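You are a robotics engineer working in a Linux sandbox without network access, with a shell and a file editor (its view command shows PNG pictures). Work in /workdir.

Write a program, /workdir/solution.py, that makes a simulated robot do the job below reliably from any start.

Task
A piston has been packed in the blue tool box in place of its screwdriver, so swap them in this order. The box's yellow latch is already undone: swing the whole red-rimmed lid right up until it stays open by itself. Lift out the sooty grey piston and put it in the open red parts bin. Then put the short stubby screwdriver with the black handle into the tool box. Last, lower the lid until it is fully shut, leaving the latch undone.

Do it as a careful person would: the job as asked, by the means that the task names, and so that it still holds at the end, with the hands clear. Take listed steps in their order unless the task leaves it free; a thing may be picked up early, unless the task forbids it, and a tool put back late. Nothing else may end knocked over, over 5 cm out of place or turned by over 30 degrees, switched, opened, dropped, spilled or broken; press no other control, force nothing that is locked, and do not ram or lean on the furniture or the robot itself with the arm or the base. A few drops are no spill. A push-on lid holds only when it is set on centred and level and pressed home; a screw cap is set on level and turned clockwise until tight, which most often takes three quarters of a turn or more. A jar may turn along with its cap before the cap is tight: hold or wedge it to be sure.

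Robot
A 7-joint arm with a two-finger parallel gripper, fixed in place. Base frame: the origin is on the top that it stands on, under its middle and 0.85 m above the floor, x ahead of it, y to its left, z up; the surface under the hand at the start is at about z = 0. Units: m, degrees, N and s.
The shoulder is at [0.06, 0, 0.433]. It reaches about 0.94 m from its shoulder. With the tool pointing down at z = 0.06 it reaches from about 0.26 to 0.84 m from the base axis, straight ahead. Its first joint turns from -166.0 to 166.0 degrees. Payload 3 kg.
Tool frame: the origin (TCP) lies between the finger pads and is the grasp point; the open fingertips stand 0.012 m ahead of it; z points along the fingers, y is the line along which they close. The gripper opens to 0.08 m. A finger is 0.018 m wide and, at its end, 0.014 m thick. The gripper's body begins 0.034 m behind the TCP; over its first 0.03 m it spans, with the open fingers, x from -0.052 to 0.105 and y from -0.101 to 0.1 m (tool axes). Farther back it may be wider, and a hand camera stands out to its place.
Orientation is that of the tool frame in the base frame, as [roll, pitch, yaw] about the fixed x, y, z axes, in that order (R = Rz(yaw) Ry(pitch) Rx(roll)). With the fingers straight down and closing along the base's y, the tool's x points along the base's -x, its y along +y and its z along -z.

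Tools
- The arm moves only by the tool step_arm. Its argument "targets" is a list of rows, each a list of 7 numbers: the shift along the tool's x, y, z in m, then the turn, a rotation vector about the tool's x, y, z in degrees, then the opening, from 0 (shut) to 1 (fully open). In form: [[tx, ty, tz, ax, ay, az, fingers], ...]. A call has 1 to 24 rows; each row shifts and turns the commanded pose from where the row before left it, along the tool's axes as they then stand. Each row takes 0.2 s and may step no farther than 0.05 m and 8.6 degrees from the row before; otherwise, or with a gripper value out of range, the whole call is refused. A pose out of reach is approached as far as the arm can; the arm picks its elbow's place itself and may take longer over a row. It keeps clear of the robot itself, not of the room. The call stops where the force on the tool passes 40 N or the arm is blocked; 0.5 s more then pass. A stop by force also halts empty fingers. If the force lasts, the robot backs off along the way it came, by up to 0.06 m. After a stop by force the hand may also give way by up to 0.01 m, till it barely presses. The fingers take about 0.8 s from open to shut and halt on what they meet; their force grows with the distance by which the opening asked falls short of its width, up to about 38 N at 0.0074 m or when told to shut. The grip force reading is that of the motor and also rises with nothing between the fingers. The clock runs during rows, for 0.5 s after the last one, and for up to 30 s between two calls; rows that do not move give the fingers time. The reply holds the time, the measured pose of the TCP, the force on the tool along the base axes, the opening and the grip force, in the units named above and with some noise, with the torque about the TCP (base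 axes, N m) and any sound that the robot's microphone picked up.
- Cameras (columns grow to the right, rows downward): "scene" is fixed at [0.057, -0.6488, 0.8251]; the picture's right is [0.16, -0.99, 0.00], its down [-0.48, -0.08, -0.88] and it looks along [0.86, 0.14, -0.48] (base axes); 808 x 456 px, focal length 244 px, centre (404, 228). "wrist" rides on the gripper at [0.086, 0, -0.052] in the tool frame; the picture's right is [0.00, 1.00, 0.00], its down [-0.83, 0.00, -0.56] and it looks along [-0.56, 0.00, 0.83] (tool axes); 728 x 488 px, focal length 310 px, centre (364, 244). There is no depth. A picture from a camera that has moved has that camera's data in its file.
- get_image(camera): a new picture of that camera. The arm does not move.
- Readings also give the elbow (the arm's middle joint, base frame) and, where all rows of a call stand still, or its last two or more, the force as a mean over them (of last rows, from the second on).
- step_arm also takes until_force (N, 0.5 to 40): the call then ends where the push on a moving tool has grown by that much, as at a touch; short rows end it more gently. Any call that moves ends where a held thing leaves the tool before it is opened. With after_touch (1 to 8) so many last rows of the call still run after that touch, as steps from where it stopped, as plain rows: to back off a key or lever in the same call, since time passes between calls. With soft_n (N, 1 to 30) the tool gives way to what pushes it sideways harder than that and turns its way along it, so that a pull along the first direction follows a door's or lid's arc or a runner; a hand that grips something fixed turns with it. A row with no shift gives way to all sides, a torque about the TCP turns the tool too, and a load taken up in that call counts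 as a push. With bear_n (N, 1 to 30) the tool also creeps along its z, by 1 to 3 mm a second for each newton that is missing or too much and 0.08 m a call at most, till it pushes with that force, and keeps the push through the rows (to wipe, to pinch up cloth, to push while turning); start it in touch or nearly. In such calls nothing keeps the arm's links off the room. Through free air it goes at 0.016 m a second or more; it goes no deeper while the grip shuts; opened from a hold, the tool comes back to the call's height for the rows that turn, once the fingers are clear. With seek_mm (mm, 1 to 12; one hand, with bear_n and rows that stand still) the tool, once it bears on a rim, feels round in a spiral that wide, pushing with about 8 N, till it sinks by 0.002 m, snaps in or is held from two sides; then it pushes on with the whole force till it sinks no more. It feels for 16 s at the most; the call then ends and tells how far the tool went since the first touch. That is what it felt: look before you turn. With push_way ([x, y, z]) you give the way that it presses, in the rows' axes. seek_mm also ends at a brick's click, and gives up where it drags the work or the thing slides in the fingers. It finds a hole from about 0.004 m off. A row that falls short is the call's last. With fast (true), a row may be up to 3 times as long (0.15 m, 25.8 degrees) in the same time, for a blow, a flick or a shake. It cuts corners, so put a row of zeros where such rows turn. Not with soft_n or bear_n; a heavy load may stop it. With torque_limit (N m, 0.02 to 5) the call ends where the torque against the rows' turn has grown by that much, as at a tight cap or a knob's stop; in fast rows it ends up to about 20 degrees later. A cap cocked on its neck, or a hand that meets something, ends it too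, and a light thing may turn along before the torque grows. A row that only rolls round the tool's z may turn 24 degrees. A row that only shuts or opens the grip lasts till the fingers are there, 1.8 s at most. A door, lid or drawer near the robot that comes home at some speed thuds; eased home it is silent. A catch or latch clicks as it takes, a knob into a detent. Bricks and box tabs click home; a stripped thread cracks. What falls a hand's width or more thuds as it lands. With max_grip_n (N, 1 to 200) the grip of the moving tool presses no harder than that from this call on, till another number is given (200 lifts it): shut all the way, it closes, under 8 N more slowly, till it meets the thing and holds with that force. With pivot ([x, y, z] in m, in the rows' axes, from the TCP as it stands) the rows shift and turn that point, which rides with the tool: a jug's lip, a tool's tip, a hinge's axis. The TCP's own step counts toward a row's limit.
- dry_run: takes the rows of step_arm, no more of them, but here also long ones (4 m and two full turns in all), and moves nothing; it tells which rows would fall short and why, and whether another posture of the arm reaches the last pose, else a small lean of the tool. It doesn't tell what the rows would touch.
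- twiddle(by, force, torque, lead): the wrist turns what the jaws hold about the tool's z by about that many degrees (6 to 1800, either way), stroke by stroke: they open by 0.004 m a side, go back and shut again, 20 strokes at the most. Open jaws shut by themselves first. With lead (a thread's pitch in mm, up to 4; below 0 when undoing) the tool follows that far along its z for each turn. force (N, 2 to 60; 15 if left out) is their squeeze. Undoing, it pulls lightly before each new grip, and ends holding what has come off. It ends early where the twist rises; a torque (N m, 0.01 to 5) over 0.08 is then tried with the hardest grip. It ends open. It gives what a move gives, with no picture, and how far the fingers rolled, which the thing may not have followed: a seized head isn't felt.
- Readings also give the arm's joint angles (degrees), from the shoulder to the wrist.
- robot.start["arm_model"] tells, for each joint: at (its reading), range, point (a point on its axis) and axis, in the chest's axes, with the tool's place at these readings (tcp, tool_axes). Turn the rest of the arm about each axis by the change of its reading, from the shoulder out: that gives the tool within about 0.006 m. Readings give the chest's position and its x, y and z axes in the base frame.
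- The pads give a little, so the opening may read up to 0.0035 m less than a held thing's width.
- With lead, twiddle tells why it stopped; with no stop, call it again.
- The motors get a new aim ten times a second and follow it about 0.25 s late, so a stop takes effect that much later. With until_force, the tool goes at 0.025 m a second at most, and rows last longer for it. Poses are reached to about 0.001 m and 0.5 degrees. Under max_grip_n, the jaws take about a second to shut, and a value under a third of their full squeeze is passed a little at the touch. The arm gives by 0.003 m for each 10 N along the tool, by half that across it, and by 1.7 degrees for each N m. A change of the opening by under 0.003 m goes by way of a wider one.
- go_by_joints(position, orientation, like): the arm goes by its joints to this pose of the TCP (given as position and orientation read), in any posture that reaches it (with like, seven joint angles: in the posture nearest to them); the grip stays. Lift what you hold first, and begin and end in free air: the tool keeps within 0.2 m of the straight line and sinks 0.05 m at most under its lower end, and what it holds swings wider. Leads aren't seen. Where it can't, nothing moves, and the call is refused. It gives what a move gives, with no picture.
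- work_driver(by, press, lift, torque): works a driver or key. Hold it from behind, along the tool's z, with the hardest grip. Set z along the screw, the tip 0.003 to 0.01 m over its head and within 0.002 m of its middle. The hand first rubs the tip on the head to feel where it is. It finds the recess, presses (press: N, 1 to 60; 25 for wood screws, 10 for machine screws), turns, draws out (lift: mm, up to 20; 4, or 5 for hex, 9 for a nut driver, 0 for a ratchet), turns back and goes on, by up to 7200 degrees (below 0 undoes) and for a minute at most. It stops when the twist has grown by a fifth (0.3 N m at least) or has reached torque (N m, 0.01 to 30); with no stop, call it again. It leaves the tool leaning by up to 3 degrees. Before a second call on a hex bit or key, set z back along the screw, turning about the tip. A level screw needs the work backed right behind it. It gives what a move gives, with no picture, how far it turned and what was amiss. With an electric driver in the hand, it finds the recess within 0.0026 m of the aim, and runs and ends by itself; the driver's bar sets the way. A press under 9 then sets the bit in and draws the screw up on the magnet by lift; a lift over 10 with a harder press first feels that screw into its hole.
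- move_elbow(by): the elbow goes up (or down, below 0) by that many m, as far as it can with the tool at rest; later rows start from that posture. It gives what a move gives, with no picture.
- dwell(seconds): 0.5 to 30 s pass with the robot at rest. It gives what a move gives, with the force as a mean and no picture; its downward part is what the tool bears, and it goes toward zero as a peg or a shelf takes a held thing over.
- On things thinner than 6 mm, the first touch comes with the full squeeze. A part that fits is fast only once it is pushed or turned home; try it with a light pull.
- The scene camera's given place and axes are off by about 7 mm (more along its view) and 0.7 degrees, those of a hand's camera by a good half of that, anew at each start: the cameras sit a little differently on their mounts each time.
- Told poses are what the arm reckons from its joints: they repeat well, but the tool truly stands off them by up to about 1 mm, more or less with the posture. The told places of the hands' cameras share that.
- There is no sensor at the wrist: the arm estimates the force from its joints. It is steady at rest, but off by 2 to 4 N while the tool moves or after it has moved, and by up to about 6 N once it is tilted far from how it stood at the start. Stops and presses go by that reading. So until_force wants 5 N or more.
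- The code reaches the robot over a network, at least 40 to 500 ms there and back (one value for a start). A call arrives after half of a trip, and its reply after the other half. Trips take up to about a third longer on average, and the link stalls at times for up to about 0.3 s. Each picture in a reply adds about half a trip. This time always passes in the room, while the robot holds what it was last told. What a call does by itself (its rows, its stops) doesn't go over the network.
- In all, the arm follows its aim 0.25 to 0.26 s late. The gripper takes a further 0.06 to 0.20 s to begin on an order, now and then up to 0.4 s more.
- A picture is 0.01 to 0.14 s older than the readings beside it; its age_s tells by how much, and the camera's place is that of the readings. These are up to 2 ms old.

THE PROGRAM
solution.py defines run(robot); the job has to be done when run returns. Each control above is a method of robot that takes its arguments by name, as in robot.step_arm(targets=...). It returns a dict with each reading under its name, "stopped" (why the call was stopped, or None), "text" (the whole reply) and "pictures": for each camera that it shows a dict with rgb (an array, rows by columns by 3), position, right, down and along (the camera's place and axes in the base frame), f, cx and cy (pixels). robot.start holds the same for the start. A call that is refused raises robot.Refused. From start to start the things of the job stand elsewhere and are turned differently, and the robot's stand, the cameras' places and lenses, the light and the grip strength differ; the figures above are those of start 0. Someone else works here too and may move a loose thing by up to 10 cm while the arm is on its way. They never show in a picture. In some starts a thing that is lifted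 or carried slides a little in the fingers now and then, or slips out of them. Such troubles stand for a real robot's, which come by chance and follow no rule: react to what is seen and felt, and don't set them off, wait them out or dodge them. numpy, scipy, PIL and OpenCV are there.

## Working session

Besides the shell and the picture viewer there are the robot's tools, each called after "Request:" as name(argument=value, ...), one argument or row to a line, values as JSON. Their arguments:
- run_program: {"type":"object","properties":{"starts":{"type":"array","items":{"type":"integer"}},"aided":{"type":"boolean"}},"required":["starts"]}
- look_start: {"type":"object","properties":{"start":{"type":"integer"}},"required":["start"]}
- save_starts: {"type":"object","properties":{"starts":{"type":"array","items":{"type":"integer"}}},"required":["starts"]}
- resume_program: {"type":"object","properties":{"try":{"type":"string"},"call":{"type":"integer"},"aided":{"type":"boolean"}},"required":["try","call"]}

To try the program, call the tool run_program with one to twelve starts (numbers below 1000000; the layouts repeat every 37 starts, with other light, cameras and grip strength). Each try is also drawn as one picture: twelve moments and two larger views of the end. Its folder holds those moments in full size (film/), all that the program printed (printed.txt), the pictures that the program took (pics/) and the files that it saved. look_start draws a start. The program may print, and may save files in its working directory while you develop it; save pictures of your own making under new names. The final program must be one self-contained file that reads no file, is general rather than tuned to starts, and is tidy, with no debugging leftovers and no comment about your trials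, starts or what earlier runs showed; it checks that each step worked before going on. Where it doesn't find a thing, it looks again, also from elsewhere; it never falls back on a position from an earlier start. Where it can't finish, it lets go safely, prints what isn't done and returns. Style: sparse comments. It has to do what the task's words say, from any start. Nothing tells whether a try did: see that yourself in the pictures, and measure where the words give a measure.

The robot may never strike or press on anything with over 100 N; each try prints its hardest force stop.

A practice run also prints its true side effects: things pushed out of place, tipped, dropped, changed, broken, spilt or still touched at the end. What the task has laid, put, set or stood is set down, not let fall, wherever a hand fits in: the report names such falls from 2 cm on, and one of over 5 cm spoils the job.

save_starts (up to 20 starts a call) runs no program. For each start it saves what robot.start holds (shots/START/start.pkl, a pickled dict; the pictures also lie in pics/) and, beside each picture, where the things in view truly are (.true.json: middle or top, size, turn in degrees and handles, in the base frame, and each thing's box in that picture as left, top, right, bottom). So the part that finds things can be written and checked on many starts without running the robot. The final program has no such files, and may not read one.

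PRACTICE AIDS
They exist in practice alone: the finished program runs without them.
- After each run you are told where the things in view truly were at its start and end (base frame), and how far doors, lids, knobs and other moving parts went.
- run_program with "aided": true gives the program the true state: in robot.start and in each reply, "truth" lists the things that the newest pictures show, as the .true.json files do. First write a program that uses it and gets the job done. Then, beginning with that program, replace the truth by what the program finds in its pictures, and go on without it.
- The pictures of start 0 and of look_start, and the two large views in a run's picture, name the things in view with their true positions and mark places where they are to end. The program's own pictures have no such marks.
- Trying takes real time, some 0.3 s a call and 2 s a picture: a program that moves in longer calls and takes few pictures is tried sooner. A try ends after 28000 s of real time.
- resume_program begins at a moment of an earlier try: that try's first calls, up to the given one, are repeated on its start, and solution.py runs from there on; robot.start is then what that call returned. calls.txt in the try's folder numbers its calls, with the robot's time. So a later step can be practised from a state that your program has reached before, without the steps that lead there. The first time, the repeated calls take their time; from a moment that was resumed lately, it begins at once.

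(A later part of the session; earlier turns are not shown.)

```bash
cd /workdir; cat > tab.py <<'E'
import json,pickle,glob
for s in range(37):
    d=pickle.load(open(f'shots/{s}/start.pkl','rb'))
    T={}
    for c in('scene','wrist'):
        for t in json.load(open(f'shots/{s}/pics/000_{c}.true.json'))['things']: T[t['name']]=t
    print(s,d['position'],d['orientation'],d['chest position'],d['pictures']['scene']['position'],d['pictures']['scene']['f'],d['pictures']['wrist']['f'])
    for n,t in T.items():
        print('    ',n,{k:v for k,v in t.items() if k in('centre','top','yaw','axis','pivot') or (k in('handles','size') and n in('tool box lid','parts bin','stubby screwdriver'))})
E
python tab.py | grep -v -e '  lid' -e degreaser -e 'motor oil' 
```

```text
0 [0.3887, 0.3296, 0.4634] [-180.0, 0.0, -179.9] [0.0, 0.0001, 0.4331] [ 0.057  -0.6488  0.8251] 244.5 310.5
     tool box lid {'centre': [0.45, 0.004, 0.096], 'handles': [[0.54, -0.063, 0.094]], 'axis': [-1.0, 0.0, 0.0], 'pivot': [0.45, 0.073, 0.089]}
     parts bin {'top': [0.749, 0.263, 0.004], 'size': [0.136, 0.221], 'yaw': -87.0}
     stubby screwdriver {'centre': [0.865, 0.122, 0.017], 'size': [0.095, 0.036, 0.033], 'yaw': 158.0, 'handles': [[0.889, 0.112, 0.016]]}
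     measuring jug {'centre': [0.37, 0.3, 0.073], 'yaw': 20.0}
1 [0.3441, -0.2559, 0.4588] [-180.0, 0.0, 180.0] [0.0001, 0.0001, 0.4329] [ 0.2234 -0.6448  0.6638] 315.1 310.5
     tool box lid {'centre': [0.55, 0.004, 0.096], 'handles': [[0.64, -0.063, 0.094]], 'axis': [-1.0, 0.0, 0.0], 'pivot': [0.55, 0.073, 0.089]}
     parts bin {'top': [0.815, 0.221, 0.004], 'size': [0.136, 0.221], 'yaw': -73.0}
     stubby screwdriver {'centre': [0.814, -0.039, 0.017], 'size': [0.095, 0.036, 0.033], 'yaw': -97.0, 'handles': [[0.817, -0.013, 0.016]]}
     yellow latch {'centre': [0.529, -0.093, 0.102], 'axis': [-1.0, 0.0, 0.0], 'pivot': [0.529, -0.069, 0.104]}
2 [0.2837, 0.2492, 0.404] [-180.0, 0.1, 180.0] [-0.0001, -0.0002, 0.433] [ 0.0507 -0.6427  0.6655] 361.1 310.5
     tool box lid {'centre': [0.6, 0.004, 0.096], 'handles': [[0.69, -0.063, 0.094]], 'axis': [-1.0, 0.0, 0.0], 'pivot': [0.6, 0.073, 0.089]}
     stubby screwdriver {'centre': [0.798, 0.079, 0.017], 'size': [0.095, 0.036, 0.033], 'yaw': 139.0, 'handles': [[0.818, 0.062, 0.016]]}
     bottom right small-parts cabinet drawer {'centre': [0.246, 0.545, 0.449], 'axis': [0.0, -1.0, 0.0]}
     third right small-parts cabinet drawer {'centre': [0.246, 0.545, 0.522], 'axis': [0.0, -1.0, 0.0]}
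     bottom third small-parts cabinet drawer {'centre': [0.149, 0.545, 0.449], 'axis': [0.0, -1.0, 0.0]}
     third third small-parts cabinet drawer {'centre': [0.149, 0.545, 0.522], 'axis': [0.0, -1.0, 0.0]}
     bath lid {'centre': [0.08, 0.452, 0.196], 'yaw': 0.0}
     second third small-parts cabinet drawer {'centre': [0.149, 0.545, 0.595], 'axis': [0.0, -1.0, 0.0]}
     new spark plug {'centre': [0.33, 0.16, 0.044], 'yaw': 0.0}
     bottom second small-parts cabinet drawer {'centre': [0.052, 0.545, 0.449], 'axis': [0.0, -1.0, 0.0]}
     third second small-parts cabinet drawer {'centre': [0.052, 0.545, 0.522], 'axis': [0.0, -1.0, 0.0]}
     top right small-parts cabinet drawer {'centre': [0.246, 0.545, 0.668], 'axis': [0.0, -1.0, 0.0]}
     brass jet block {'centre': [0.23, 0.22, 0.009], 'yaw': 20.0}
     spark plug stand {'centre': [0.33, 0.16, 0.011], 'yaw': 0.0}
3 [0.4191, -0.2438, 0.4057] [-180.0, -0.1, -179.9] [0.0001, 0.0, 0.433] [ 0.2217 -0.6426  0.666 ] 293.8 310.5
     tool box lid {'centre': [0.55, 0.004, 0.096], 'handles': [[0.64, -0.063, 0.094]], 'axis': [-1.0, 0.0, 0.0], 'pivot': [0.55, 0.073, 0.089]}
     stubby screwdriver {'centre': [0.798, -0.068, 0.017], 'size': [0.095, 0.036, 0.033], 'yaw': 113.0, 'handles': [[0.808, -0.092, 0.016]]}
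     yellow latch {'centre': [0.529, -0.093, 0.102], 'axis': [-1.0, 0.0, 0.0], 'pivot': [0.529, -0.069, 0.104]}
     left red clip {'centre': [0.574, -0.066, 0.104], 'axis': [1.0, 0.0, 0.0], 'pivot': [0.574, -0.066, 0.095]}
     clear organiser cover {'centre': [0.551, 0.004, 0.118], 'axis': [-1.0, 0.0, 0.0], 'pivot': [0.55, 0.068, 0.099]}
     right red clip {'centre': [0.624, -0.066, 0.104], 'axis': [1.0, 0.0, 0.0], 'pivot': [0.624, -0.066, 0.095]}
4 [0.4326, -0.0691, 0.3845] [179.9, 0.1, 179.9] [-0.0001, 0.0, 0.4328] [ 0.2237 -0.646   0.663 ] 290.0 310.5
     tool box lid {'centre': [0.55, 0.004, 0.096], 'handles': [[0.64, -0.063, 0.094]], 'axis': [-1.0, 0.0, 0.0], 'pivot': [0.55, 0.073, 0.089]}
     stubby screwdriver {'centre': [0.869, -0.099, 0.017], 'size': [0.095, 0.036, 0.033], 'yaw': 150.0, 'handles': [[0.892, -0.112, 0.016]]}
     yellow latch {'centre': [0.529, -0.093, 0.102], 'axis': [-1.0, 0.0, 0.0], 'pivot': [0.529, -0.069, 0.104]}
     clear organiser cover {'centre': [0.551, 0.004, 0.118], 'axis': [-1.0, 0.0, 0.0], 'pivot': [0.55, 0.068, 0.099]}
     left red clip {'centre': [0.574, -0.066, 0.104], 'axis': [1.0, 0.0, 0.0], 'pivot': [0.574, -0.066, 0.095]}
     right red clip {'centre': [0.624, -0.066, 0.104], 'axis': [1.0, 0.0, 0.0], 'pivot': [0.624, -0.066, 0.095]}
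     blue tool box {'centre': [0.55, 0.0, 0.044], 'yaw': 0.0}
     new air filter {'centre': [0.45, 0.15, 0.027], 'yaw': 4.0}
     new spark plug {'centre': [0.28, 0.16, 0.044], 'yaw': 0.0}
5 [0.4183, -0.049, 0.4069] [180.0, 0.2, 180.0] [-0.0, -0.0001, 0.433] [ 0.0549 -0.6489  0.8226] 281.7 310.5
     tool box lid {'centre': [0.45, 0.004, 0.096], 'handles': [[0.54, -0.063, 0.094]], 'axis': [-1.0, 0.0, 0.0], 'pivot': [0.45, 0.073, 0.089]}
     parts bin {'top': [0.753, 0.176, 0.004], 'size': [0.136, 0.221], 'yaw': -93.0}
     stubby screwdriver {'centre': [0.884, 0.018, 0.017], 'size': [0.095, 0.036, 0.033], 'yaw': 45.0, 'handles': [[0.866, 0.0, 0.016]]}
     clear organiser cover {'centre': [0.451, 0.004, 0.118], 'axis': [-1.0, 0.0, 0.0], 'pivot': [0.45, 0.068, 0.099]}
     yellow latch {'centre': [0.429, -0.093, 0.102], 'axis': [-1.0, 0.0, 0.0], 'pivot': [0.429, -0.069, 0.104]}
     left red clip {'centre': [0.474, -0.066, 0.104], 'axis': [1.0, 0.0, 0.0], 'pivot': [0.474, -0.066, 0.095]}
     right red clip {'centre': [0.524, -0.066, 0.104], 'axis': [1.0, 0.0, 0.0], 'pivot': [0.524, -0.066, 0.095]}
     blue tool box {'centre': [0.45, 0.0, 0.044], 'yaw': 0.0}
     new air filter {'centre': [0.35, 0.15, 0.027], 'yaw': 4.0}
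     open grease tin {'centre': [0.49, 0.16, 0.018], 'yaw': 0.0}
6 [0.4025, 0.2787, 0.4175] [-179.9, 0.0, -180.0] [0.0001, 0.0001, 0.4328] [ 0.0503 -0.4941  0.8235] 366.0 310.5
     tool box lid {'centre': [0.45, 0.004, 0.096], 'handles': [[0.54, -0.063, 0.094]], 'axis': [-1.0, 0.0, 0.0], 'pivot': [0.45, 0.073, 0.089]}
     parts bin {'top': [0.682, 0.171, 0.004], 'size': [0.136, 0.221], 'yaw': -85.0}
     stubby screwdriver {'centre': [0.826, 0.036, 0.017], 'size': [0.095, 0.036, 0.033], 'yaw': 169.0, 'handles': [[0.852, 0.031, 0.016]]}
     measuring jug {'centre': [0.37, 0.3, 0.073], 'yaw': 20.0}
     bottom right small-parts cabinet drawer {'centre': [0.095, 0.545, 0.449], 'axis': [0.0, -1.0, 0.0]}
     clear organiser cover {'centre': [0.451, 0.004, 0.118], 'axis': [-1.0, 0.0, 0.0], 'pivot': [0.45, 0.068, 0.099]}
     new air filter {'centre': [0.35, 0.15, 0.027], 'yaw': 4.0}
     third right small-parts cabinet drawer {'centre': [0.095, 0.545, 0.522], 'axis': [0.0, -1.0, 0.0]}
     open grease tin {'centre': [0.49, 0.16, 0.018], 'yaw': 0.0}
     kitchen scale tare button {'centre': [0.305, 0.404, 0.019], 'axis': [0.0, 0.0, -1.0]}
7 [0.4166, 0.2485, 0.3699] [-180.0, 0.0, 179.9] [-0.0002, -0.0001, 0.4329] [ 0.2233 -0.6435  0.8254] 303.4 310.5
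     tool box lid {'centre': [0.55, 0.004, 0.096], 'handles': [[0.64, -0.063, 0.094]], 'axis': [-1.0, 0.0, 0.0], 'pivot': [0.55, 0.073, 0.089]}
     stubby screwdriver {'centre': [0.785, -0.015, 0.017], 'size': [0.095, 0.036, 0.033], 'yaw': -93.0, 'handles': [[0.786, 0.011, 0.016]]}
     measuring jug {'centre': [0.47, 0.3, 0.073], 'yaw': 20.0}
     new air filter {'centre': [0.45, 0.15, 0.027], 'yaw': 4.0}
     new spark plug {'centre': [0.28, 0.16, 0.044], 'yaw': 0.0}
     clear organiser cover {'centre': [0.551, 0.004, 0.118], 'axis': [-1.0, 0.0, 0.0], 'pivot': [0.55, 0.068, 0.099]}
     bottom right small-parts cabinet drawer {'centre': [0.196, 0.545, 0.449], 'axis': [0.0, -1.0, 0.0]}
     kitchen scale tare button {'centre': [0.405, 0.404, 0.019], 'axis': [0.0, 0.0, -1.0]}
     spark plug stand {'centre': [0.28, 0.16, 0.011], 'yaw': 0.0}
     third right small-parts cabinet drawer {'centre': [0.196, 0.545, 0.522], 'axis': [0.0, -1.0, 0.0]}
     open grease tin {'centre': [0.59, 0.16, 0.018], 'yaw': 0.0}
     second right small-parts cabinet drawer {'centre': [0.196, 0.545, 0.595], 'axis': [0.0, -1.0, 0.0]}
8 [0.4188, -0.2447, 0.4218] [180.0, -0.1, 180.0] [0.0002, 0.0001, 0.433] [ 0.2233 -0.6447  0.6638] 291.3 310.5
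     tool box lid {'centre': [0.55, 0.004, 0.096], 'handles': [[0.64, -0.063, 0.094]], 'axis': [-1.0, 0.0, 0.0], 'pivot': [0.55, 0.073, 0.089]}
     stubby screwdriver {'centre': [0.727, -0.08, 0.017], 'size': [0.095, 0.036, 0.033], 'yaw': 131.0, 'handles': [[0.744, -0.1, 0.016]]}
     yellow latch {'centre': [0.529, -0.093, 0.102], 'axis': [-1.0, 0.0, 0.0], 'pivot': [0.529, -0.069, 0.104]}
     left red clip {'centre': [0.574, -0.066, 0.104], 'axis': [1.0, 0.0, 0.0], 'pivot': [0.574, -0.066, 0.095]}
     clear organiser cover {'centre': [0.551, 0.004, 0.118], 'axis': [-1.0, 0.0, 0.0], 'pivot': [0.55, 0.068, 0.099]}
     right red clip {'centre': [0.624, -0.066, 0.104], 'axis': [1.0, 0.0, 0.0], 'pivot': [0.624, -0.066, 0.095]}
9 [0.379, -0.3031, 0.3931] [-180.0, 0.0, -180.0] [0.0001, -0.0002, 0.4329] [ 0.0555 -0.4995  0.6629] 351.3 310.5
     tool box lid {'centre': [0.45, 0.004, 0.096], 'handles': [[0.54, -0.063, 0.094]], 'axis': [-1.0, 0.0, 0.0], 'pivot': [0.45, 0.073, 0.089]}
     stubby screwdriver {'centre': [0.886, 0.009, 0.017], 'size': [0.095, 0.036, 0.033], 'yaw': 33.0, 'handles': [[0.864, -0.005, 0.016]]}
     yellow latch {'centre': [0.429, -0.093, 0.102], 'axis': [-1.0, 0.0, 0.0], 'pivot': [0.429, -0.069, 0.104]}
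     left red clip {'centre': [0.474, -0.066, 0.104], 'axis': [1.0, 0.0, 0.0], 'pivot': [0.474, -0.066, 0.095]}
     right red clip {'centre': [0.524, -0.066, 0.104], 'axis': [1.0, 0.0, 0.0], 'pivot': [0.524, -0.066, 0.095]}
     clear organiser cover {'centre': [0.451, 0.004, 0.118], 'axis': [-1.0, 0.0, 0.0], 'pivot': [0.45, 0.068, 0.099]}
10 [0.4352, -0.2755, 0.4503] [180.0, 0.0, 180.0] [-0.0001, 0.0001, 0.433] [ 0.0498 -0.6436  0.824 ] 290.4 310.5
     tool box lid {'centre': [0.45, 0.004, 0.096], 'handles': [[0.54, -0.063, 0.094]], 'axis': [-1.0, 0.0, 0.0], 'pivot': [0.45, 0.073, 0.089]}
     stubby screwdriver {'centre': [0.869, -0.001, 0.017], 'size': [0.095, 0.036, 0.033], 'yaw': 110.0, 'handles': [[0.878, -0.025, 0.016]]}
     yellow latch {'centre': [0.429, -0.093, 0.102], 'axis': [-1.0, 0.0, 0.0], 'pivot': [0.429, -0.069, 0.104]}
     left red clip {'centre': [0.474, -0.066, 0.104], 'axis': [1.0, 0.0, 0.0], 'pivot': [0.474, -0.066, 0.095]}
     right red clip {'centre': [0.524, -0.066, 0.104], 'axis': [1.0, 0.0, 0.0], 'pivot': [0.524, -0.066, 0.095]}
     clear organiser cover {'centre': [0.451, 0.004, 0.118], 'axis': [-1.0, 0.0, 0.0], 'pivot': [0.45, 0.068, 0.099]}
11 [0.3849, -0.3108, 0.3897] [180.0, 0.0, 180.0] [-0.0, 0.0001, 0.433] [ 0.0505 -0.4938  0.6637] 282.5 310.5
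     tool box lid {'centre': [0.45, 0.004, 0.096], 'handles': [[0.54, -0.063, 0.094]], 'axis': [-1.0, 0.0, 0.0], 'pivot': [0.45, 0.073, 0.089]}
     stubby screwdriver {'centre': [0.854, -0.044, 0.017], 'size': [0.095, 0.036, 0.033], 'yaw': -155.0, 'handles': [[0.877, -0.033, 0.016]]}
     yellow latch {'centre': [0.429, -0.093, 0.102], 'axis': [-1.0, 0.0, 0.0], 'pivot': [0.429, -0.069, 0.104]}
     left red clip {'centre': [0.474, -0.066, 0.104], 'axis': [1.0, 0.0, 0.0], 'pivot': [0.474, -0.066, 0.095]}
     right red clip {'centre': [0.524, -0.066, 0.104], 'axis': [1.0, 0.0, 0.0], 'pivot': [0.524, -0.066, 0.095]}
     clear organiser cover {'centre': [0.451, 0.004, 0.118], 'axis': [-1.0, 0.0, 0.0], 'pivot': [0.45, 0.068, 0.099]}
12 [0.4398, -0.1086, 0.4036] [180.0, 0.0, 180.0] [-0.0002, 0.0, 0.433] [ 0.405  -0.6451  0.665 ] 344.3 310.5
     tool box lid {'centre': [0.55, 0.004, 0.096], 'handles': [[0.64, -0.063, 0.094]], 'axis': [-1.0, 0.0, 0.0], 'pivot': [0.55, 0.073, 0.089]}
     stubby screwdriver {'centre': [0.891, -0.061, 0.017], 'size': [0.095, 0.036, 0.033], 'yaw': 141.0, 'handles': [[0.911, -0.077, 0.016]]}
     yellow latch {'centre': [0.529, -0.093, 0.102], 'axis': [-1.0, 0.0, 0.0], 'pivot': [0.529, -0.069, 0.104]}
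     clear organiser cover {'centre': [0.551, 0.004, 0.118], 'axis': [-1.0, 0.0, 0.0], 'pivot': [0.55, 0.068, 0.099]}
     left red clip {'centre': [0.574, -0.066, 0.104], 'axis': [1.0, 0.0, 0.0], 'pivot': [0.574, -0.066, 0.095]}
     right red clip {'centre': [0.624, -0.066, 0.104], 'axis': [1.0, 0.0, 0.0], 'pivot': [0.624, -0.066, 0.095]}
     blue tool box {'centre': [0.55, 0.0, 0.044], 'yaw': 0.0}
13 [0.4094, 0.1269, 0.4404] [-180.0, 0.0, 180.0] [-0.0, -0.0001, 0.4331] [ 0.0506 -0.643   0.825 ] 302.2 310.5
     tool box lid {'centre': [0.45, 0.004, 0.096], 'handles': [[0.54, -0.063, 0.094]], 'axis': [-1.0, 0.0, 0.0], 'pivot': [0.45, 0.073, 0.089]}
     clear organiser cover {'centre': [0.451, 0.004, 0.118], 'axis': [-1.0, 0.0, 0.0], 'pivot': [0.45, 0.068, 0.099]}
     left red clip {'centre': [0.474, -0.066, 0.104], 'axis': [1.0, 0.0, 0.0], 'pivot': [0.474, -0.066, 0.095]}
     yellow latch {'centre': [0.429, -0.093, 0.102], 'axis': [-1.0, 0.0, 0.0], 'pivot': [0.429, -0.069, 0.104]}
     right red clip {'centre': [0.524, -0.066, 0.104], 'axis': [1.0, 0.0, 0.0], 'pivot': [0.524, -0.066, 0.095]}
     measuring jug {'centre': [0.37, 0.3, 0.073], 'yaw': 20.0}
     new air filter {'centre': [0.35, 0.15, 0.027], 'yaw': 4.0}
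     blue tool box {'centre': [0.45, 0.0, 0.044], 'yaw': 0.0}
     open grease tin {'centre': [0.49, 0.16, 0.018], 'yaw': 0.0}
14 [0.4853, -0.0139, 0.4118] [-180.0, 0.1, -180.0] [0.0002, 0.0002, 0.433] [ 0.0479 -0.6439  0.664 ] 244.5 310.5
     tool box lid {'centre': [0.55, 0.004, 0.096], 'handles': [[0.64, -0.063, 0.094]], 'axis': [-1.0, 0.0, 0.0], 'pivot': [0.55, 0.073, 0.089]}
     stubby screwdriver {'centre': [0.886, -0.013, 0.017], 'size': [0.095, 0.036, 0.033], 'yaw': -83.0, 'handles': [[0.883, 0.013, 0.016]]}
     clear organiser cover {'centre': [0.551, 0.004, 0.118], 'axis': [-1.0, 0.0, 0.0], 'pivot': [0.55, 0.068, 0.099]}
     yellow latch {'centre': [0.529, -0.093, 0.102], 'axis': [-1.0, 0.0, 0.0], 'pivot': [0.529, -0.069, 0.104]}
     left red clip {'centre': [0.574, -0.066, 0.104], 'axis': [1.0, 0.0, 0.0], 'pivot': [0.574, -0.066, 0.095]}
     right red clip {'centre': [0.624, -0.066, 0.104], 'axis': [1.0, 0.0, 0.0], 'pivot': [0.624, -0.066, 0.095]}
     blue tool box {'centre': [0.55, 0.0, 0.044], 'yaw': 0.0}
     new air filter {'centre': [0.45, 0.15, 0.027], 'yaw': 4.0}
     open grease tin {'centre': [0.59, 0.16, 0.018], 'yaw': 0.0}
15 [0.4578, -0.1602, 0.3925] [179.9, 0.0, -180.0] [-0.0001, 0.0001, 0.4329] [ 0.4057 -0.6465  0.6645] 283.5 310.5
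     tool box lid {'centre': [0.45, 0.004, 0.096], 'handles': [[0.54, -0.063, 0.094]], 'axis': [-1.0, 0.0, 0.0], 'pivot': [0.45, 0.073, 0.089]}
     parts bin {'top': [0.704, 0.153, 0.004], 'size': [0.136, 0.221], 'yaw': -3.0}
     stubby screwdriver {'centre': [0.836, 0.005, 0.017], 'size': [0.095, 0.036, 0.033], 'yaw': 101.0, 'handles': [[0.841, -0.02, 0.016]]}
     yellow latch {'centre': [0.429, -0.093, 0.102], 'axis': [-1.0, 0.0, 0.0], 'pivot': [0.429, -0.069, 0.104]}
     left red clip {'centre': [0.474, -0.066, 0.104], 'axis': [1.0, 0.0, 0.0], 'pivot': [0.474, -0.066, 0.095]}
     right red clip {'centre': [0.524, -0.066, 0.104], 'axis': [1.0, 0.0, 0.0], 'pivot': [0.524, -0.066, 0.095]}
< truncated lines 141-206 >
....0, 0.2, -179.9] [-0.0001, 0.0, 0.4329] [ 0.0572 -0.648   0.6658] 268.8 310.5
     tool box lid {'centre': [0.45, 0.004, 0.096], 'handles': [[0.54, -0.063, 0.094]], 'axis': [-1.0, 0.0, 0.0], 'pivot': [0.45, 0.073, 0.089]}
     parts bin {'top': [0.687, 0.198, 0.004], 'size': [0.136, 0.221], 'yaw': -70.0}
     stubby screwdriver {'centre': [0.874, 0.032, 0.017], 'size': [0.095, 0.036, 0.033], 'yaw': 112.0, 'handles': [[0.884, 0.008, 0.016]]}
     measuring jug {'centre': [0.37, 0.3, 0.073], 'yaw': 20.0}
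     clear organiser cover {'centre': [0.451, 0.004, 0.118], 'axis': [-1.0, 0.0, 0.0], 'pivot': [0.45, 0.068, 0.099]}
     new air filter {'centre': [0.35, 0.15, 0.027], 'yaw': 4.0}
     open grease tin {'centre': [0.49, 0.16, 0.018], 'yaw': 0.0}
     left red clip {'centre': [0.474, -0.066, 0.104], 'axis': [1.0, 0.0, 0.0], 'pivot': [0.474, -0.066, 0.095]}
23 [0.4225, -0.1173, 0.4256] [180.0, -0.1, -180.0] [0.0, -0.0, 0.4331] [ 0.0651 -0.6484  0.6568] 284.2 310.5
     tool box lid {'centre': [0.55, 0.004, 0.096], 'handles': [[0.64, -0.063, 0.094]], 'axis': [-1.0, 0.0, 0.0], 'pivot': [0.55, 0.073, 0.089]}
     stubby screwdriver {'centre': [0.893, -0.017, 0.017], 'size': [0.095, 0.036, 0.033], 'yaw': 162.0, 'handles': [[0.918, -0.025, 0.016]]}
     yellow latch {'centre': [0.529, -0.093, 0.102], 'axis': [-1.0, 0.0, 0.0], 'pivot': [0.529, -0.069, 0.104]}
     clear organiser cover {'centre': [0.551, 0.004, 0.118], 'axis': [-1.0, 0.0, 0.0], 'pivot': [0.55, 0.068, 0.099]}
     left red clip {'centre': [0.574, -0.066, 0.104], 'axis': [1.0, 0.0, 0.0], 'pivot': [0.574, -0.066, 0.095]}
     right red clip {'centre': [0.624, -0.066, 0.104], 'axis': [1.0, 0.0, 0.0], 'pivot': [0.624, -0.066, 0.095]}
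     blue tool box {'centre': [0.55, 0.0, 0.044], 'yaw': 0.0}
24 [0.4516, -0.0305, 0.3725] [180.0, 0.0, 179.9] [-0.0, -0.0001, 0.4328] [ 0.0506 -0.6423  0.6665] 282.4 310.5
     tool box lid {'centre': [0.6, 0.004, 0.096], 'handles': [[0.69, -0.063, 0.094]], 'axis': [-1.0, 0.0, 0.0], 'pivot': [0.6, 0.073, 0.089]}
     stubby screwdriver {'centre': [0.788, -0.068, 0.017], 'size': [0.095, 0.036, 0.033], 'yaw': 175.0, 'handles': [[0.814, -0.07, 0.016]]}
     clear organiser cover {'centre': [0.601, 0.004, 0.118], 'axis': [-1.0, 0.0, 0.0], 'pivot': [0.6, 0.068, 0.099]}
     yellow latch {'centre': [0.579, -0.093, 0.102], 'axis': [-1.0, 0.0, 0.0], 'pivot': [0.579, -0.069, 0.104]}
     left red clip {'centre': [0.624, -0.066, 0.104], 'axis': [1.0, 0.0, 0.0], 'pivot': [0.624, -0.066, 0.095]}
     right red clip {'centre': [0.674, -0.066, 0.104], 'axis': [1.0, 0.0, 0.0], 'pivot': [0.674, -0.066, 0.095]}
     blue tool box {'centre': [0.6, 0.0, 0.044], 'yaw': 0.0}
     new air filter {'centre': [0.5, 0.15, 0.027], 'yaw': 4.0}
     new spark plug {'centre': [0.33, 0.16, 0.044], 'yaw': 0.0}
     spark plug stand {'centre': [0.33, 0.16, 0.011], 'yaw': 0.0}
     open grease tin {'centre': [0.64, 0.16, 0.018], 'yaw': 0.0}
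25 [0.3651, -0.3197, 0.4236] [180.0, 0.0, -179.8] [0.0001, -0.0, 0.433] [ 0.0529 -0.4937  0.6647] 367.0 310.5
     tool box lid {'centre': [0.45, 0.004, 0.096], 'handles': [[0.54, -0.063, 0.094]], 'axis': [-1.0, 0.0, 0.0], 'pivot': [0.45, 0.073, 0.089]}
     stubby screwdriver {'centre': [0.859, -0.043, 0.017], 'size': [0.095, 0.036, 0.033], 'yaw': 165.0, 'handles': [[0.884, -0.05, 0.016]]}
     yellow latch {'centre': [0.429, -0.093, 0.102], 'axis': [-1.0, 0.0, 0.0], 'pivot': [0.429, -0.069, 0.104]}
     left red clip {'centre': [0.474, -0.066, 0.104], 'axis': [1.0, 0.0, 0.0], 'pivot': [0.474, -0.066, 0.095]}
     right red clip {'centre': [0.524, -0.066, 0.104], 'axis': [1.0, 0.0, 0.0], 'pivot': [0.524, -0.066, 0.095]}
26 [0.4051, 0.3015, 0.3553] [-179.9, -0.1, 180.0] [-0.0, 0.0, 0.4332] [ 0.0547 -0.6437  0.6668] 335.8 310.5
     tool box lid {'centre': [0.55, 0.004, 0.096], 'handles': [[0.64, -0.063, 0.094]], 'axis': [-1.0, 0.0, 0.0], 'pivot': [0.55, 0.073, 0.089]}
     stubby screwdriver {'centre': [0.757, -0.025, 0.017], 'size': [0.095, 0.036, 0.033], 'yaw': -22.0, 'handles': [[0.733, -0.015, 0.016]]}
     measuring jug {'centre': [0.47, 0.3, 0.073], 'yaw': 20.0}
     bottom right small-parts cabinet drawer {'centre': [0.196, 0.545, 0.449], 'axis': [0.0, -1.0, 0.0]}
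     kitchen scale tare button {'centre': [0.405, 0.404, 0.019], 'axis': [0.0, 0.0, -1.0]}
     third right small-parts cabinet drawer {'centre': [0.196, 0.545, 0.522], 'axis': [0.0, -1.0, 0.0]}
     new air filter {'centre': [0.45, 0.15, 0.027], 'yaw': 4.0}
     new spark plug {'centre': [0.28, 0.16, 0.044], 'yaw': 0.0}
     spark plug stand {'centre': [0.28, 0.16, 0.011], 'yaw': 0.0}
     kitchen scale {'centre': [0.35, 0.49, 0.009], 'yaw': 0.0}
     second right small-parts cabinet drawer {'centre': [0.196, 0.545, 0.595], 'axis': [0.0, -1.0, 0.0]}
     bottom third small-parts cabinet drawer {'centre': [0.099, 0.545, 0.449], 'axis': [0.0, -1.0, 0.0]}
27 [0.4499, 0.3214, 0.3846] [-180.0, 0.0, 180.0] [0.0002, -0.0, 0.4329] [ 0.0596 -0.6436  0.82  ] 285.0 310.5
     tool box lid {'centre': [0.55, 0.004, 0.096], 'handles': [[0.64, -0.063, 0.094]], 'axis': [-1.0, 0.0, 0.0], 'pivot': [0.55, 0.073, 0.089]}
     stubby screwdriver {'centre': [0.849, 0.069, 0.017], 'size': [0.095, 0.036, 0.033], 'yaw': 51.0, 'handles': [[0.833, 0.049, 0.016]]}
     measuring jug {'centre': [0.47, 0.3, 0.073], 'yaw': 20.0}
     bottom right small-parts cabinet drawer {'centre': [0.196, 0.545, 0.449], 'axis': [0.0, -1.0, 0.0]}
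     third right small-parts cabinet drawer {'centre': [0.196, 0.545, 0.522], 'axis': [0.0, -1.0, 0.0]}
     kitchen scale tare button {'centre': [0.405, 0.404, 0.019], 'axis': [0.0, 0.0, -1.0]}
     new air filter {'centre': [0.45, 0.15, 0.027], 'yaw': 4.0}
     second right small-parts cabinet drawer {'centre': [0.196, 0.545, 0.595], 'axis': [0.0, -1.0, 0.0]}
     ultrasonic bath plug {'centre': [0.25, 0.618, 0.16], 'yaw': 0.0}
     new spark plug {'centre': [0.28, 0.16, 0.044], 'yaw': 0.0}
     kitchen scale {'centre': [0.35, 0.49, 0.009], 'yaw': 0.0}
     open grease tin {'centre': [0.59, 0.16, 0.018], 'yaw': 0.0}
28 [0.461, -0.1514, 0.4205] [180.0, 0.0, 180.0] [0.0001, 0.0002, 0.433] [ 0.0542 -0.6455  0.6637] 273.2 310.5
     tool box lid {'centre': [0.55, 0.004, 0.096], 'handles': [[0.64, -0.063, 0.094]], 'axis': [-1.0, 0.0, 0.0], 'pivot': [0.55, 0.073, 0.089]}
     stubby screwdriver {'centre': [0.732, -0.017, 0.017], 'size': [0.095, 0.036, 0.033], 'yaw': 5.0, 'handles': [[0.706, -0.019, 0.016]]}
     yellow latch {'centre': [0.529, -0.093, 0.102], 'axis': [-1.0, 0.0, 0.0], 'pivot': [0.529, -0.069, 0.104]}
     left red clip {'centre': [0.574, -0.066, 0.104], 'axis': [1.0, 0.0, 0.0], 'pivot': [0.574, -0.066, 0.095]}
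     clear organiser cover {'centre': [0.551, 0.004, 0.118], 'axis': [-1.0, 0.0, 0.0], 'pivot': [0.55, 0.068, 0.099]}
     right red clip {'centre': [0.624, -0.066, 0.104], 'axis': [1.0, 0.0, 0.0], 'pivot': [0.624, -0.066, 0.095]}
     blue tool box {'centre': [0.55, 0.0, 0.044], 'yaw': 0.0}
29 [0.371, -0.3124, 0.4646] [-180.0, 0.1, -179.9] [-0.0001, 0.0001, 0.4328] [ 0.3983 -0.6437  0.6642] 328.2 310.5
     tool box lid {'centre': [0.55, 0.004, 0.096], 'handles': [[0.64, -0.063, 0.094]], 'axis': [-1.0, 0.0, 0.0], 'pivot': [0.55, 0.073, 0.089]}
     parts bin {'top': [0.853, 0.185, 0.004], 'size': [0.136, 0.221], 'yaw': -5.0}
     stubby screwdriver {'centre': [0.693, 0.166, 0.017], 'size': [0.095, 0.036, 0.033], 'yaw': -173.0, 'handles': [[0.719, 0.169, 0.016]]}
30 [0.1437, -0.4138, 0.3899] [-179.9, 0.0, 180.0] [0.0, 0.0001, 0.4331] [ 0.2203 -0.6444  0.6631] 244.5 310.5
     tool box lid {'centre': [0.392, -0.386, 0.096], 'handles': [[0.408, -0.497, 0.094]], 'axis': [-0.71, 0.71, 0.0], 'pivot': [0.44, -0.337, 0.089]}
     stubby screwdriver {'centre': [0.61, -0.677, 0.017], 'size': [0.095, 0.036, 0.033], 'yaw': 23.0, 'handles': [[0.586, -0.687, 0.016]]}
     yellow latch {'centre': [0.309, -0.44, 0.102], 'axis': [-0.71, 0.71, 0.0], 'pivot': [0.326, -0.423, 0.104]}
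     left red clip {'centre': [0.36, -0.452, 0.104], 'axis': [0.71, -0.71, 0.0], 'pivot': [0.359, -0.453, 0.095]}
     clear organiser cover {'centre': [0.393, -0.387, 0.118], 'axis': [-0.71, 0.71, 0.0], 'pivot': [0.437, -0.341, 0.099]}
     right red clip {'centre': [0.395, -0.488, 0.104], 'axis': [0.71, -0.71, 0.0], 'pivot': [0.395, -0.488, 0.095]}
     blue tool box {'centre': [0.389, -0.389, 0.044], 'yaw': -45.0}
31 [0.3704, 0.1697, 0.4274] [180.0, 0.0, 180.0] [-0.0001, -0.0001, 0.4331] [ 0.2176 -0.643   0.6656] 252.0 310.5
     tool box lid {'centre': [0.55, 0.004, 0.096], 'handles': [[0.64, -0.063, 0.094]], 'axis': [-1.0, 0.0, 0.0], 'pivot': [0.55, 0.073, 0.089]}
     stubby screwdriver {'centre': [0.864, -0.033, 0.017], 'size': [0.095, 0.036, 0.033], 'yaw': -124.0, 'handles': [[0.878, -0.011, 0.016]]}
     measuring jug {'centre': [0.47, 0.3, 0.073], 'yaw': 20.0}
     clear organiser cover {'centre': [0.551, 0.004, 0.118], 'axis': [-1.0, 0.0, 0.0], 'pivot': [0.55, 0.068, 0.099]}
     new spark plug {'centre': [0.28, 0.16, 0.044], 'yaw': 0.0}
     new air filter {'centre': [0.45, 0.15, 0.027], 'yaw': 4.0}
     bottom right small-parts cabinet drawer {'centre': [0.196, 0.545, 0.449], 'axis': [0.0, -1.0, 0.0]}
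     third right small-parts cabinet drawer {'centre': [0.196, 0.545, 0.522], 'axis': [0.0, -1.0, 0.0]}
     spark plug stand {'centre': [0.28, 0.16, 0.011], 'yaw': 0.0}
     second right small-parts cabinet drawer {'centre': [0.196, 0.545, 0.595], 'axis': [0.0, -1.0, 0.0]}
     yellow latch {'centre': [0.529, -0.093, 0.102], 'axis': [-1.0, 0.0, 0.0], 'pivot': [0.529, -0.069, 0.104]}
     left red clip {'centre': [0.574, -0.066, 0.104], 'axis': [1.0, 0.0, 0.0], 'pivot': [0.574, -0.066, 0.095]}
32 [0.3552, 0.274, 0.418] [-180.0, -0.1, -180.0] [0.0001, -0.0, 0.433] [ 0.0523 -0.6431  0.8252] 378.6 310.5
     tool box lid {'centre': [0.45, 0.004, 0.096], 'handles': [[0.54, -0.063, 0.094]], 'axis': [-1.0, 0.0, 0.0], 'pivot': [0.45, 0.073, 0.089]}
     stubby screwdriver {'centre': [0.837, 0.111, 0.017], 'size': [0.095, 0.036, 0.033], 'yaw': -116.0, 'handles': [[0.848, 0.134, 0.016]]}
     measuring jug {'centre': [0.37, 0.3, 0.073], 'yaw': 20.0}
     bottom right small-parts cabinet drawer {'centre': [0.096, 0.545, 0.449], 'axis': [0.0, -1.0, 0.0]}
     third right small-parts cabinet drawer {'centre': [0.096, 0.545, 0.522], 'axis': [0.0, -1.0, 0.0]}
     new air filter {'centre': [0.35, 0.15, 0.027], 'yaw': 4.0}
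     second right small-parts cabinet drawer {'centre': [0.096, 0.545, 0.595], 'axis': [0.0, -1.0, 0.0]}
     clear organiser cover {'centre': [0.451, 0.004, 0.118], 'axis': [-1.0, 0.0, 0.0], 'pivot': [0.45, 0.068, 0.099]}
     kitchen scale tare button {'centre': [0.305, 0.404, 0.019], 'axis': [0.0, 0.0, -1.0]}
     new spark plug {'centre': [0.18, 0.16, 0.044], 'yaw': 0.0}
     open grease tin {'centre': [0.49, 0.16, 0.018], 'yaw': 0.0}
33 [0.4082, -0.2615, 0.4656] [-180.0, 0.1, -179.9] [0.0, 0.0001, 0.433] [ 0.4006 -0.6424  0.6662] 345.3 310.5
     tool box lid {'centre': [0.45, 0.004, 0.096], 'handles': [[0.54, -0.063, 0.094]], 'axis': [-1.0, 0.0, 0.0], 'pivot': [0.45, 0.073, 0.089]}
     parts bin {'top': [0.62, 0.27, 0.004], 'size': [0.136, 0.221], 'yaw': 0.0}
     stubby screwdriver {'centre': [0.798, 0.223, 0.017], 'size': [0.095, 0.036, 0.033], 'yaw': -158.0, 'handles': [[0.822, 0.233, 0.016]]}
     yellow latch {'centre': [0.429, -0.093, 0.102], 'axis': [-1.0, 0.0, 0.0], 'pivot': [0.429, -0.069, 0.104]}
     left red clip {'centre': [0.474, -0.066, 0.104], 'axis': [1.0, 0.0, 0.0], 'pivot': [0.474, -0.066, 0.095]}
     right red clip {'centre': [0.524, -0.066, 0.104], 'axis': [1.0, 0.0, 0.0], 'pivot': [0.524, -0.066, 0.095]}
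     clear organiser cover {'centre': [0.451, 0.004, 0.118], 'axis': [-1.0, 0.0, 0.0], 'pivot': [0.45, 0.068, 0.099]}
34 [0.42, -0.1231, 0.4046] [180.0, 0.0, 180.0] [0.0, 0.0001, 0.433] [ 0.4005 -0.6446  0.6629] 285.9 310.5
     tool box lid {'centre': [0.45, 0.004, 0.096], 'handles': [[0.54, -0.063, 0.094]], 'axis': [-1.0, 0.0, 0.0], 'pivot': [0.45, 0.073, 0.089]}
     stubby screwdriver {'centre': [0.912, -0.092, 0.017], 'size': [0.095, 0.036, 0.033], 'yaw': -28.0, 'handles': [[0.889, -0.08, 0.016]]}
     yellow latch {'centre': [0.429, -0.093, 0.102], 'axis': [-1.0, 0.0, 0.0], 'pivot': [0.429, -0.069, 0.104]}
     left red clip {'centre': [0.474, -0.066, 0.104], 'axis': [1.0, 0.0, 0.0], 'pivot': [0.474, -0.066, 0.095]}
     clear organiser cover {'centre': [0.451, 0.004, 0.118], 'axis': [-1.0, 0.0, 0.0], 'pivot': [0.45, 0.068, 0.099]}
     right red clip {'centre': [0.524, -0.066, 0.104], 'axis': [1.0, 0.0, 0.0], 'pivot': [0.524, -0.066, 0.095]}
     blue tool box {'centre': [0.45, 0.0, 0.044], 'yaw': 0.0}
35 [0.4352, 0.2162, 0.4335] [-180.0, 0.2, -179.9] [0.0001, -0.0, 0.433] [ 0.2186 -0.6425  0.8263] 266.2 310.5
     tool box lid {'centre': [0.55, 0.004, 0.096], 'handles': [[0.64, -0.063, 0.094]], 'axis': [-1.0, 0.0, 0.0], 'pivot': [0.55, 0.073, 0.089]}
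     stubby screwdriver {'centre': [0.769, 0.023, 0.017], 'size': [0.095, 0.036, 0.033], 'yaw': 1.0, 'handles': [[0.743, 0.022, 0.016]]}
     measuring jug {'centre': [0.47, 0.3, 0.073], 'yaw': 20.0}
     clear organiser cover {'centre': [0.551, 0.004, 0.118], 'axis': [-1.0, 0.0, 0.0], 'pivot': [0.55, 0.068, 0.099]}
     bottom right small-parts cabinet drawer {'centre': [0.196, 0.545, 0.449], 'axis': [0.0, -1.0, 0.0]}
     new air filter {'centre': [0.45, 0.15, 0.027], 'yaw': 4.0}
     third right small-parts cabinet drawer {'centre': [0.196, 0.545, 0.522], 'axis': [0.0, -1.0, 0.0]}
     new spark plug {'centre': [0.28, 0.16, 0.044], 'yaw': 0.0}
     second right small-parts cabinet drawer {'centre': [0.196, 0.545, 0.595], 'axis': [0.0, -1.0, 0.0]}
     open grease tin {'centre': [0.59, 0.16, 0.018], 'yaw': 0.0}
36 [0.4221, 0.0434, 0.4315] [-180.0, 0.0, 180.0] [-0.0002, -0.0001, 0.4331] [ 0.2244 -0.6459  0.8235] 335.9 310.5
     tool box lid {'centre': [0.55, 0.004, 0.096], 'handles': [[0.64, -0.063, 0.094]], 'axis': [-1.0, 0.0, 0.0], 'pivot': [0.55, 0.073, 0.089]}
     stubby screwdriver {'centre': [0.805, 0.087, 0.017], 'size': [0.095, 0.036, 0.033], 'yaw': -1.0, 'handles': [[0.779, 0.087, 0.016]]}
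     clear organiser cover {'centre': [0.551, 0.004, 0.118], 'axis': [-1.0, 0.0, 0.0], 'pivot': [0.55, 0.068, 0.099]}
     yellow latch {'centre': [0.529, -0.093, 0.102], 'axis': [-1.0, 0.0, 0.0], 'pivot': [0.529, -0.069, 0.104]}
     left red clip {'centre': [0.574, -0.066, 0.104], 'axis': [1.0, 0.0, 0.0], 'pivot': [0.574, -0.066, 0.095]}
     right red clip {'centre': [0.624, -0.066, 0.104], 'axis': [1.0, 0.0, 0.0], 'pivot': [0.624, -0.066, 0.095]}
     new air filter {'centre': [0.45, 0.15, 0.027], 'yaw': 4.0}
     blue tool box {'centre': [0.55, 0.0, 0.044], 'yaw': 0.0}
     new spark plug {'centre': [0.28, 0.16, 0.044], 'yaw': 0.0}
     measuring jug {'centre': [0.47, 0.3, 0.073], 'yaw': 20.0}
```

```bash
cd /workdir; cat > tab.py <<'E'
import json,pickle,glob,numpy as np
for s in range(37):
    d=pickle.load(open(f'shots/{s}/start.pkl','rb'))
    T={}
    for c in('scene','wrist'):
        for t in json.load(open(f'shots/{s}/pics/000_{c}.true.json'))['things']: T[t['name']]=t
    l=T['tool box lid'];b=T.get('parts bin');sd=T.get('stubby screwdriver')
    print(s,np.round(d['position'],2),'lid',l['centre'][:2],l['axis'][:2],'bin',b and (b['top'][:2],b['yaw']),'sd',sd and (sd['handles'][0][:2],sd['yaw'],round(np.hypot(sd['handles'][0][0]-.06,sd['handles'][0][1]),3).item()))
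E
python tab.py
cat > mont.py <<'E'
import sys,cv2,numpy as np
def mont(files,out,cols=3,scale=0.7,labels=None):
    ims=[cv2.imread(f) if isinstance(f,str) else f for f in files]
    ims=[cv2.resize(i,None,fx=scale,fy=scale,interpolation=cv2.INTER_AREA if scale<1 else cv2.INTER_CUBIC) for i in ims]
    h=max(i.shape[0] for i in ims);w=max(i.shape[1] for i in ims)
    rows=-(-len(ims)//cols)
    M=np.zeros((rows*h,cols*w,3),np.uint8)
    for k,i in enumerate(ims):
        i=i.copy()
        lab=labels[k] if labels else (files[k][-28:] if isinstance(files[k],str) else str(k))
        cv2.putText(i,str(lab),(3,14),0,0.5,(0,255,255),1)
        M[k//cols*h:k//cols*h+i.shape[0],k%cols*w:k%cols*w+i.shape[1]]=i
    cv2.imwrite(out,M)
if __name__=='__main__':
    mont(sys.argv[4:],sys.argv[1],int(sys.argv[2]),float(sys.argv[3]))
E
mkdir -p v; python mont.py v/m1.png 3 0.7 shots/{1,2,15,29,30,33,14,20,34}/pics/000_scene.png;  python mont.py v/m2.png 3 0.75 shots/{1,2,15,29,30,33,14,20,36}/pics/000_wrist.png
```

```text
0 [0.39 0.33 0.46] lid [0.45, 0.004] [-1.0, 0.0] bin ([0.749, 0.263], -87.0) sd ([0.889, 0.112], 158.0, 0.837)
1 [ 0.34 -0.26  0.46] lid [0.55, 0.004] [-1.0, 0.0] bin ([0.815, 0.221], -73.0) sd ([0.817, -0.013], -97.0, 0.757)
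2 [0.28 0.25 0.4 ] lid [0.6, 0.004] [-1.0, 0.0] bin None sd ([0.818, 0.062], 139.0, 0.761)
3 [ 0.42 -0.24  0.41] lid [0.55, 0.004] [-1.0, 0.0] bin None sd ([0.808, -0.092], 113.0, 0.754)
4 [ 0.43 -0.07  0.38] lid [0.55, 0.004] [-1.0, 0.0] bin None sd ([0.892, -0.112], 150.0, 0.84)
5 [ 0.42 -0.05  0.41] lid [0.45, 0.004] [-1.0, 0.0] bin ([0.753, 0.176], -93.0) sd ([0.866, 0.0], 45.0, 0.806)
6 [0.4  0.28 0.42] lid [0.45, 0.004] [-1.0, 0.0] bin ([0.682, 0.171], -85.0) sd ([0.852, 0.031], 169.0, 0.793)
7 [0.42 0.25 0.37] lid [0.55, 0.004] [-1.0, 0.0] bin None sd ([0.786, 0.011], -93.0, 0.726)
8 [ 0.42 -0.24  0.42] lid [0.55, 0.004] [-1.0, 0.0] bin None sd ([0.744, -0.1], 131.0, 0.691)
9 [ 0.38 -0.3   0.39] lid [0.45, 0.004] [-1.0, 0.0] bin None sd ([0.864, -0.005], 33.0, 0.804)
10 [ 0.44 -0.28  0.45] lid [0.45, 0.004] [-1.0, 0.0] bin None sd ([0.878, -0.025], 110.0, 0.818)
11 [ 0.38 -0.31  0.39] lid [0.45, 0.004] [-1.0, 0.0] bin None sd ([0.877, -0.033], -155.0, 0.818)
12 [ 0.44 -0.11  0.4 ] lid [0.55, 0.004] [-1.0, 0.0] bin None sd ([0.911, -0.077], 141.0, 0.854)
13 [0.41 0.13 0.44] lid [0.45, 0.004] [-1.0, 0.0] bin None sd None
14 [ 0.49 -0.01  0.41] lid [0.55, 0.004] [-1.0, 0.0] bin None sd ([0.883, 0.013], -83.0, 0.823)
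15 [ 0.46 -0.16  0.39] lid [0.45, 0.004] [-1.0, 0.0] bin ([0.704, 0.153], -3.0) sd ([0.841, -0.02], 101.0, 0.781)
16 [0.42 0.24 0.36] lid [0.55, 0.004] [-1.0, 0.0] bin None sd ([0.857, 0.115], -96.0, 0.805)
17 [0.37 0.32 0.37] lid [0.55, 0.004] [-1.0, 0.0] bin None sd ([0.853, -0.016], -9.0, 0.793)
18 [0.45 0.06 0.46] lid [0.45, 0.004] [-1.0, 0.0] bin ([0.659, 0.217], -16.0) sd ([0.902, 0.117], 147.0, 0.85)
19 [ 0.38 -0.3   0.39] lid [0.55, 0.004] [-1.0, 0.0] bin ([0.72, 0.27], 0.0) sd ([0.894, -0.02], -149.0, 0.834)
20 [ 0.4  -0.3   0.36] lid [0.55, 0.004] [-1.0, 0.0] bin ([0.72, 0.27], 0.0) sd ([0.811, -0.106], 101.0, 0.758)
21 [0.47 0.13 0.45] lid [0.45, 0.004] [-1.0, 0.0] bin ([0.734, 0.207], -47.0) sd ([0.877, -0.083], -148.0, 0.821)
22 [0.43 0.23 0.44] lid [0.45, 0.004] [-1.0, 0.0] bin ([0.687, 0.198], -70.0) sd ([0.884, 0.008], 112.0, 0.824)
23 [ 0.42 -0.12  0.43] lid [0.55, 0.004] [-1.0, 0.0] bin None sd ([0.918, -0.025], 162.0, 0.858)
24 [ 0.45 -0.03  0.37] lid [0.6, 0.004] [-1.0, 0.0] bin None sd ([0.814, -0.07], 175.0, 0.757)
25 [ 0.37 -0.32  0.42] lid [0.45, 0.004] [-1.0, 0.0] bin None sd ([0.884, -0.05], 165.0, 0.826)
26 [0.41 0.3  0.36] lid [0.55, 0.004] [-1.0, 0.0] bin None sd ([0.733, -0.015], -22.0, 0.673)
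27 [0.45 0.32 0.38] lid [0.55, 0.004] [-1.0, 0.0] bin None sd ([0.833, 0.049], 51.0, 0.775)
28 [ 0.46 -0.15  0.42] lid [0.55, 0.004] [-1.0, 0.0] bin None sd ([0.706, -0.019], 5.0, 0.646)
29 [ 0.37 -0.31  0.46] lid [0.55, 0.004] [-1.0, 0.0] bin ([0.853, 0.185], -5.0) sd ([0.719, 0.169], -173.0, 0.68)
30 [ 0.14 -0.41  0.39] lid [0.392, -0.386] [-0.71, 0.71] bin None sd ([0.586, -0.687], 23.0, 0.865)
31 [0.37 0.17 0.43] lid [0.55, 0.004] [-1.0, 0.0] bin None sd ([0.878, -0.011], -124.0, 0.818)
32 [0.36 0.27 0.42] lid [0.45, 0.004] [-1.0, 0.0] bin None sd ([0.848, 0.134], -116.0, 0.799)
33 [ 0.41 -0.26  0.47] lid [0.45, 0.004] [-1.0, 0.0] bin ([0.62, 0.27], 0.0) sd ([0.822, 0.233], -158.0, 0.797)
34 [ 0.42 -0.12  0.4 ] lid [0.45, 0.004] [-1.0, 0.0] bin None sd ([0.889, -0.08], -28.0, 0.833)
35 [0.44 0.22 0.43] lid [0.55, 0.004] [-1.0, 0.0] bin None sd ([0.743, 0.022], 1.0, 0.683)
36 [0.42 0.04 0.43] lid [0.55, 0.004] [-1.0, 0.0] bin None sd ([0.779, 0.087], -1.0, 0.724)
```

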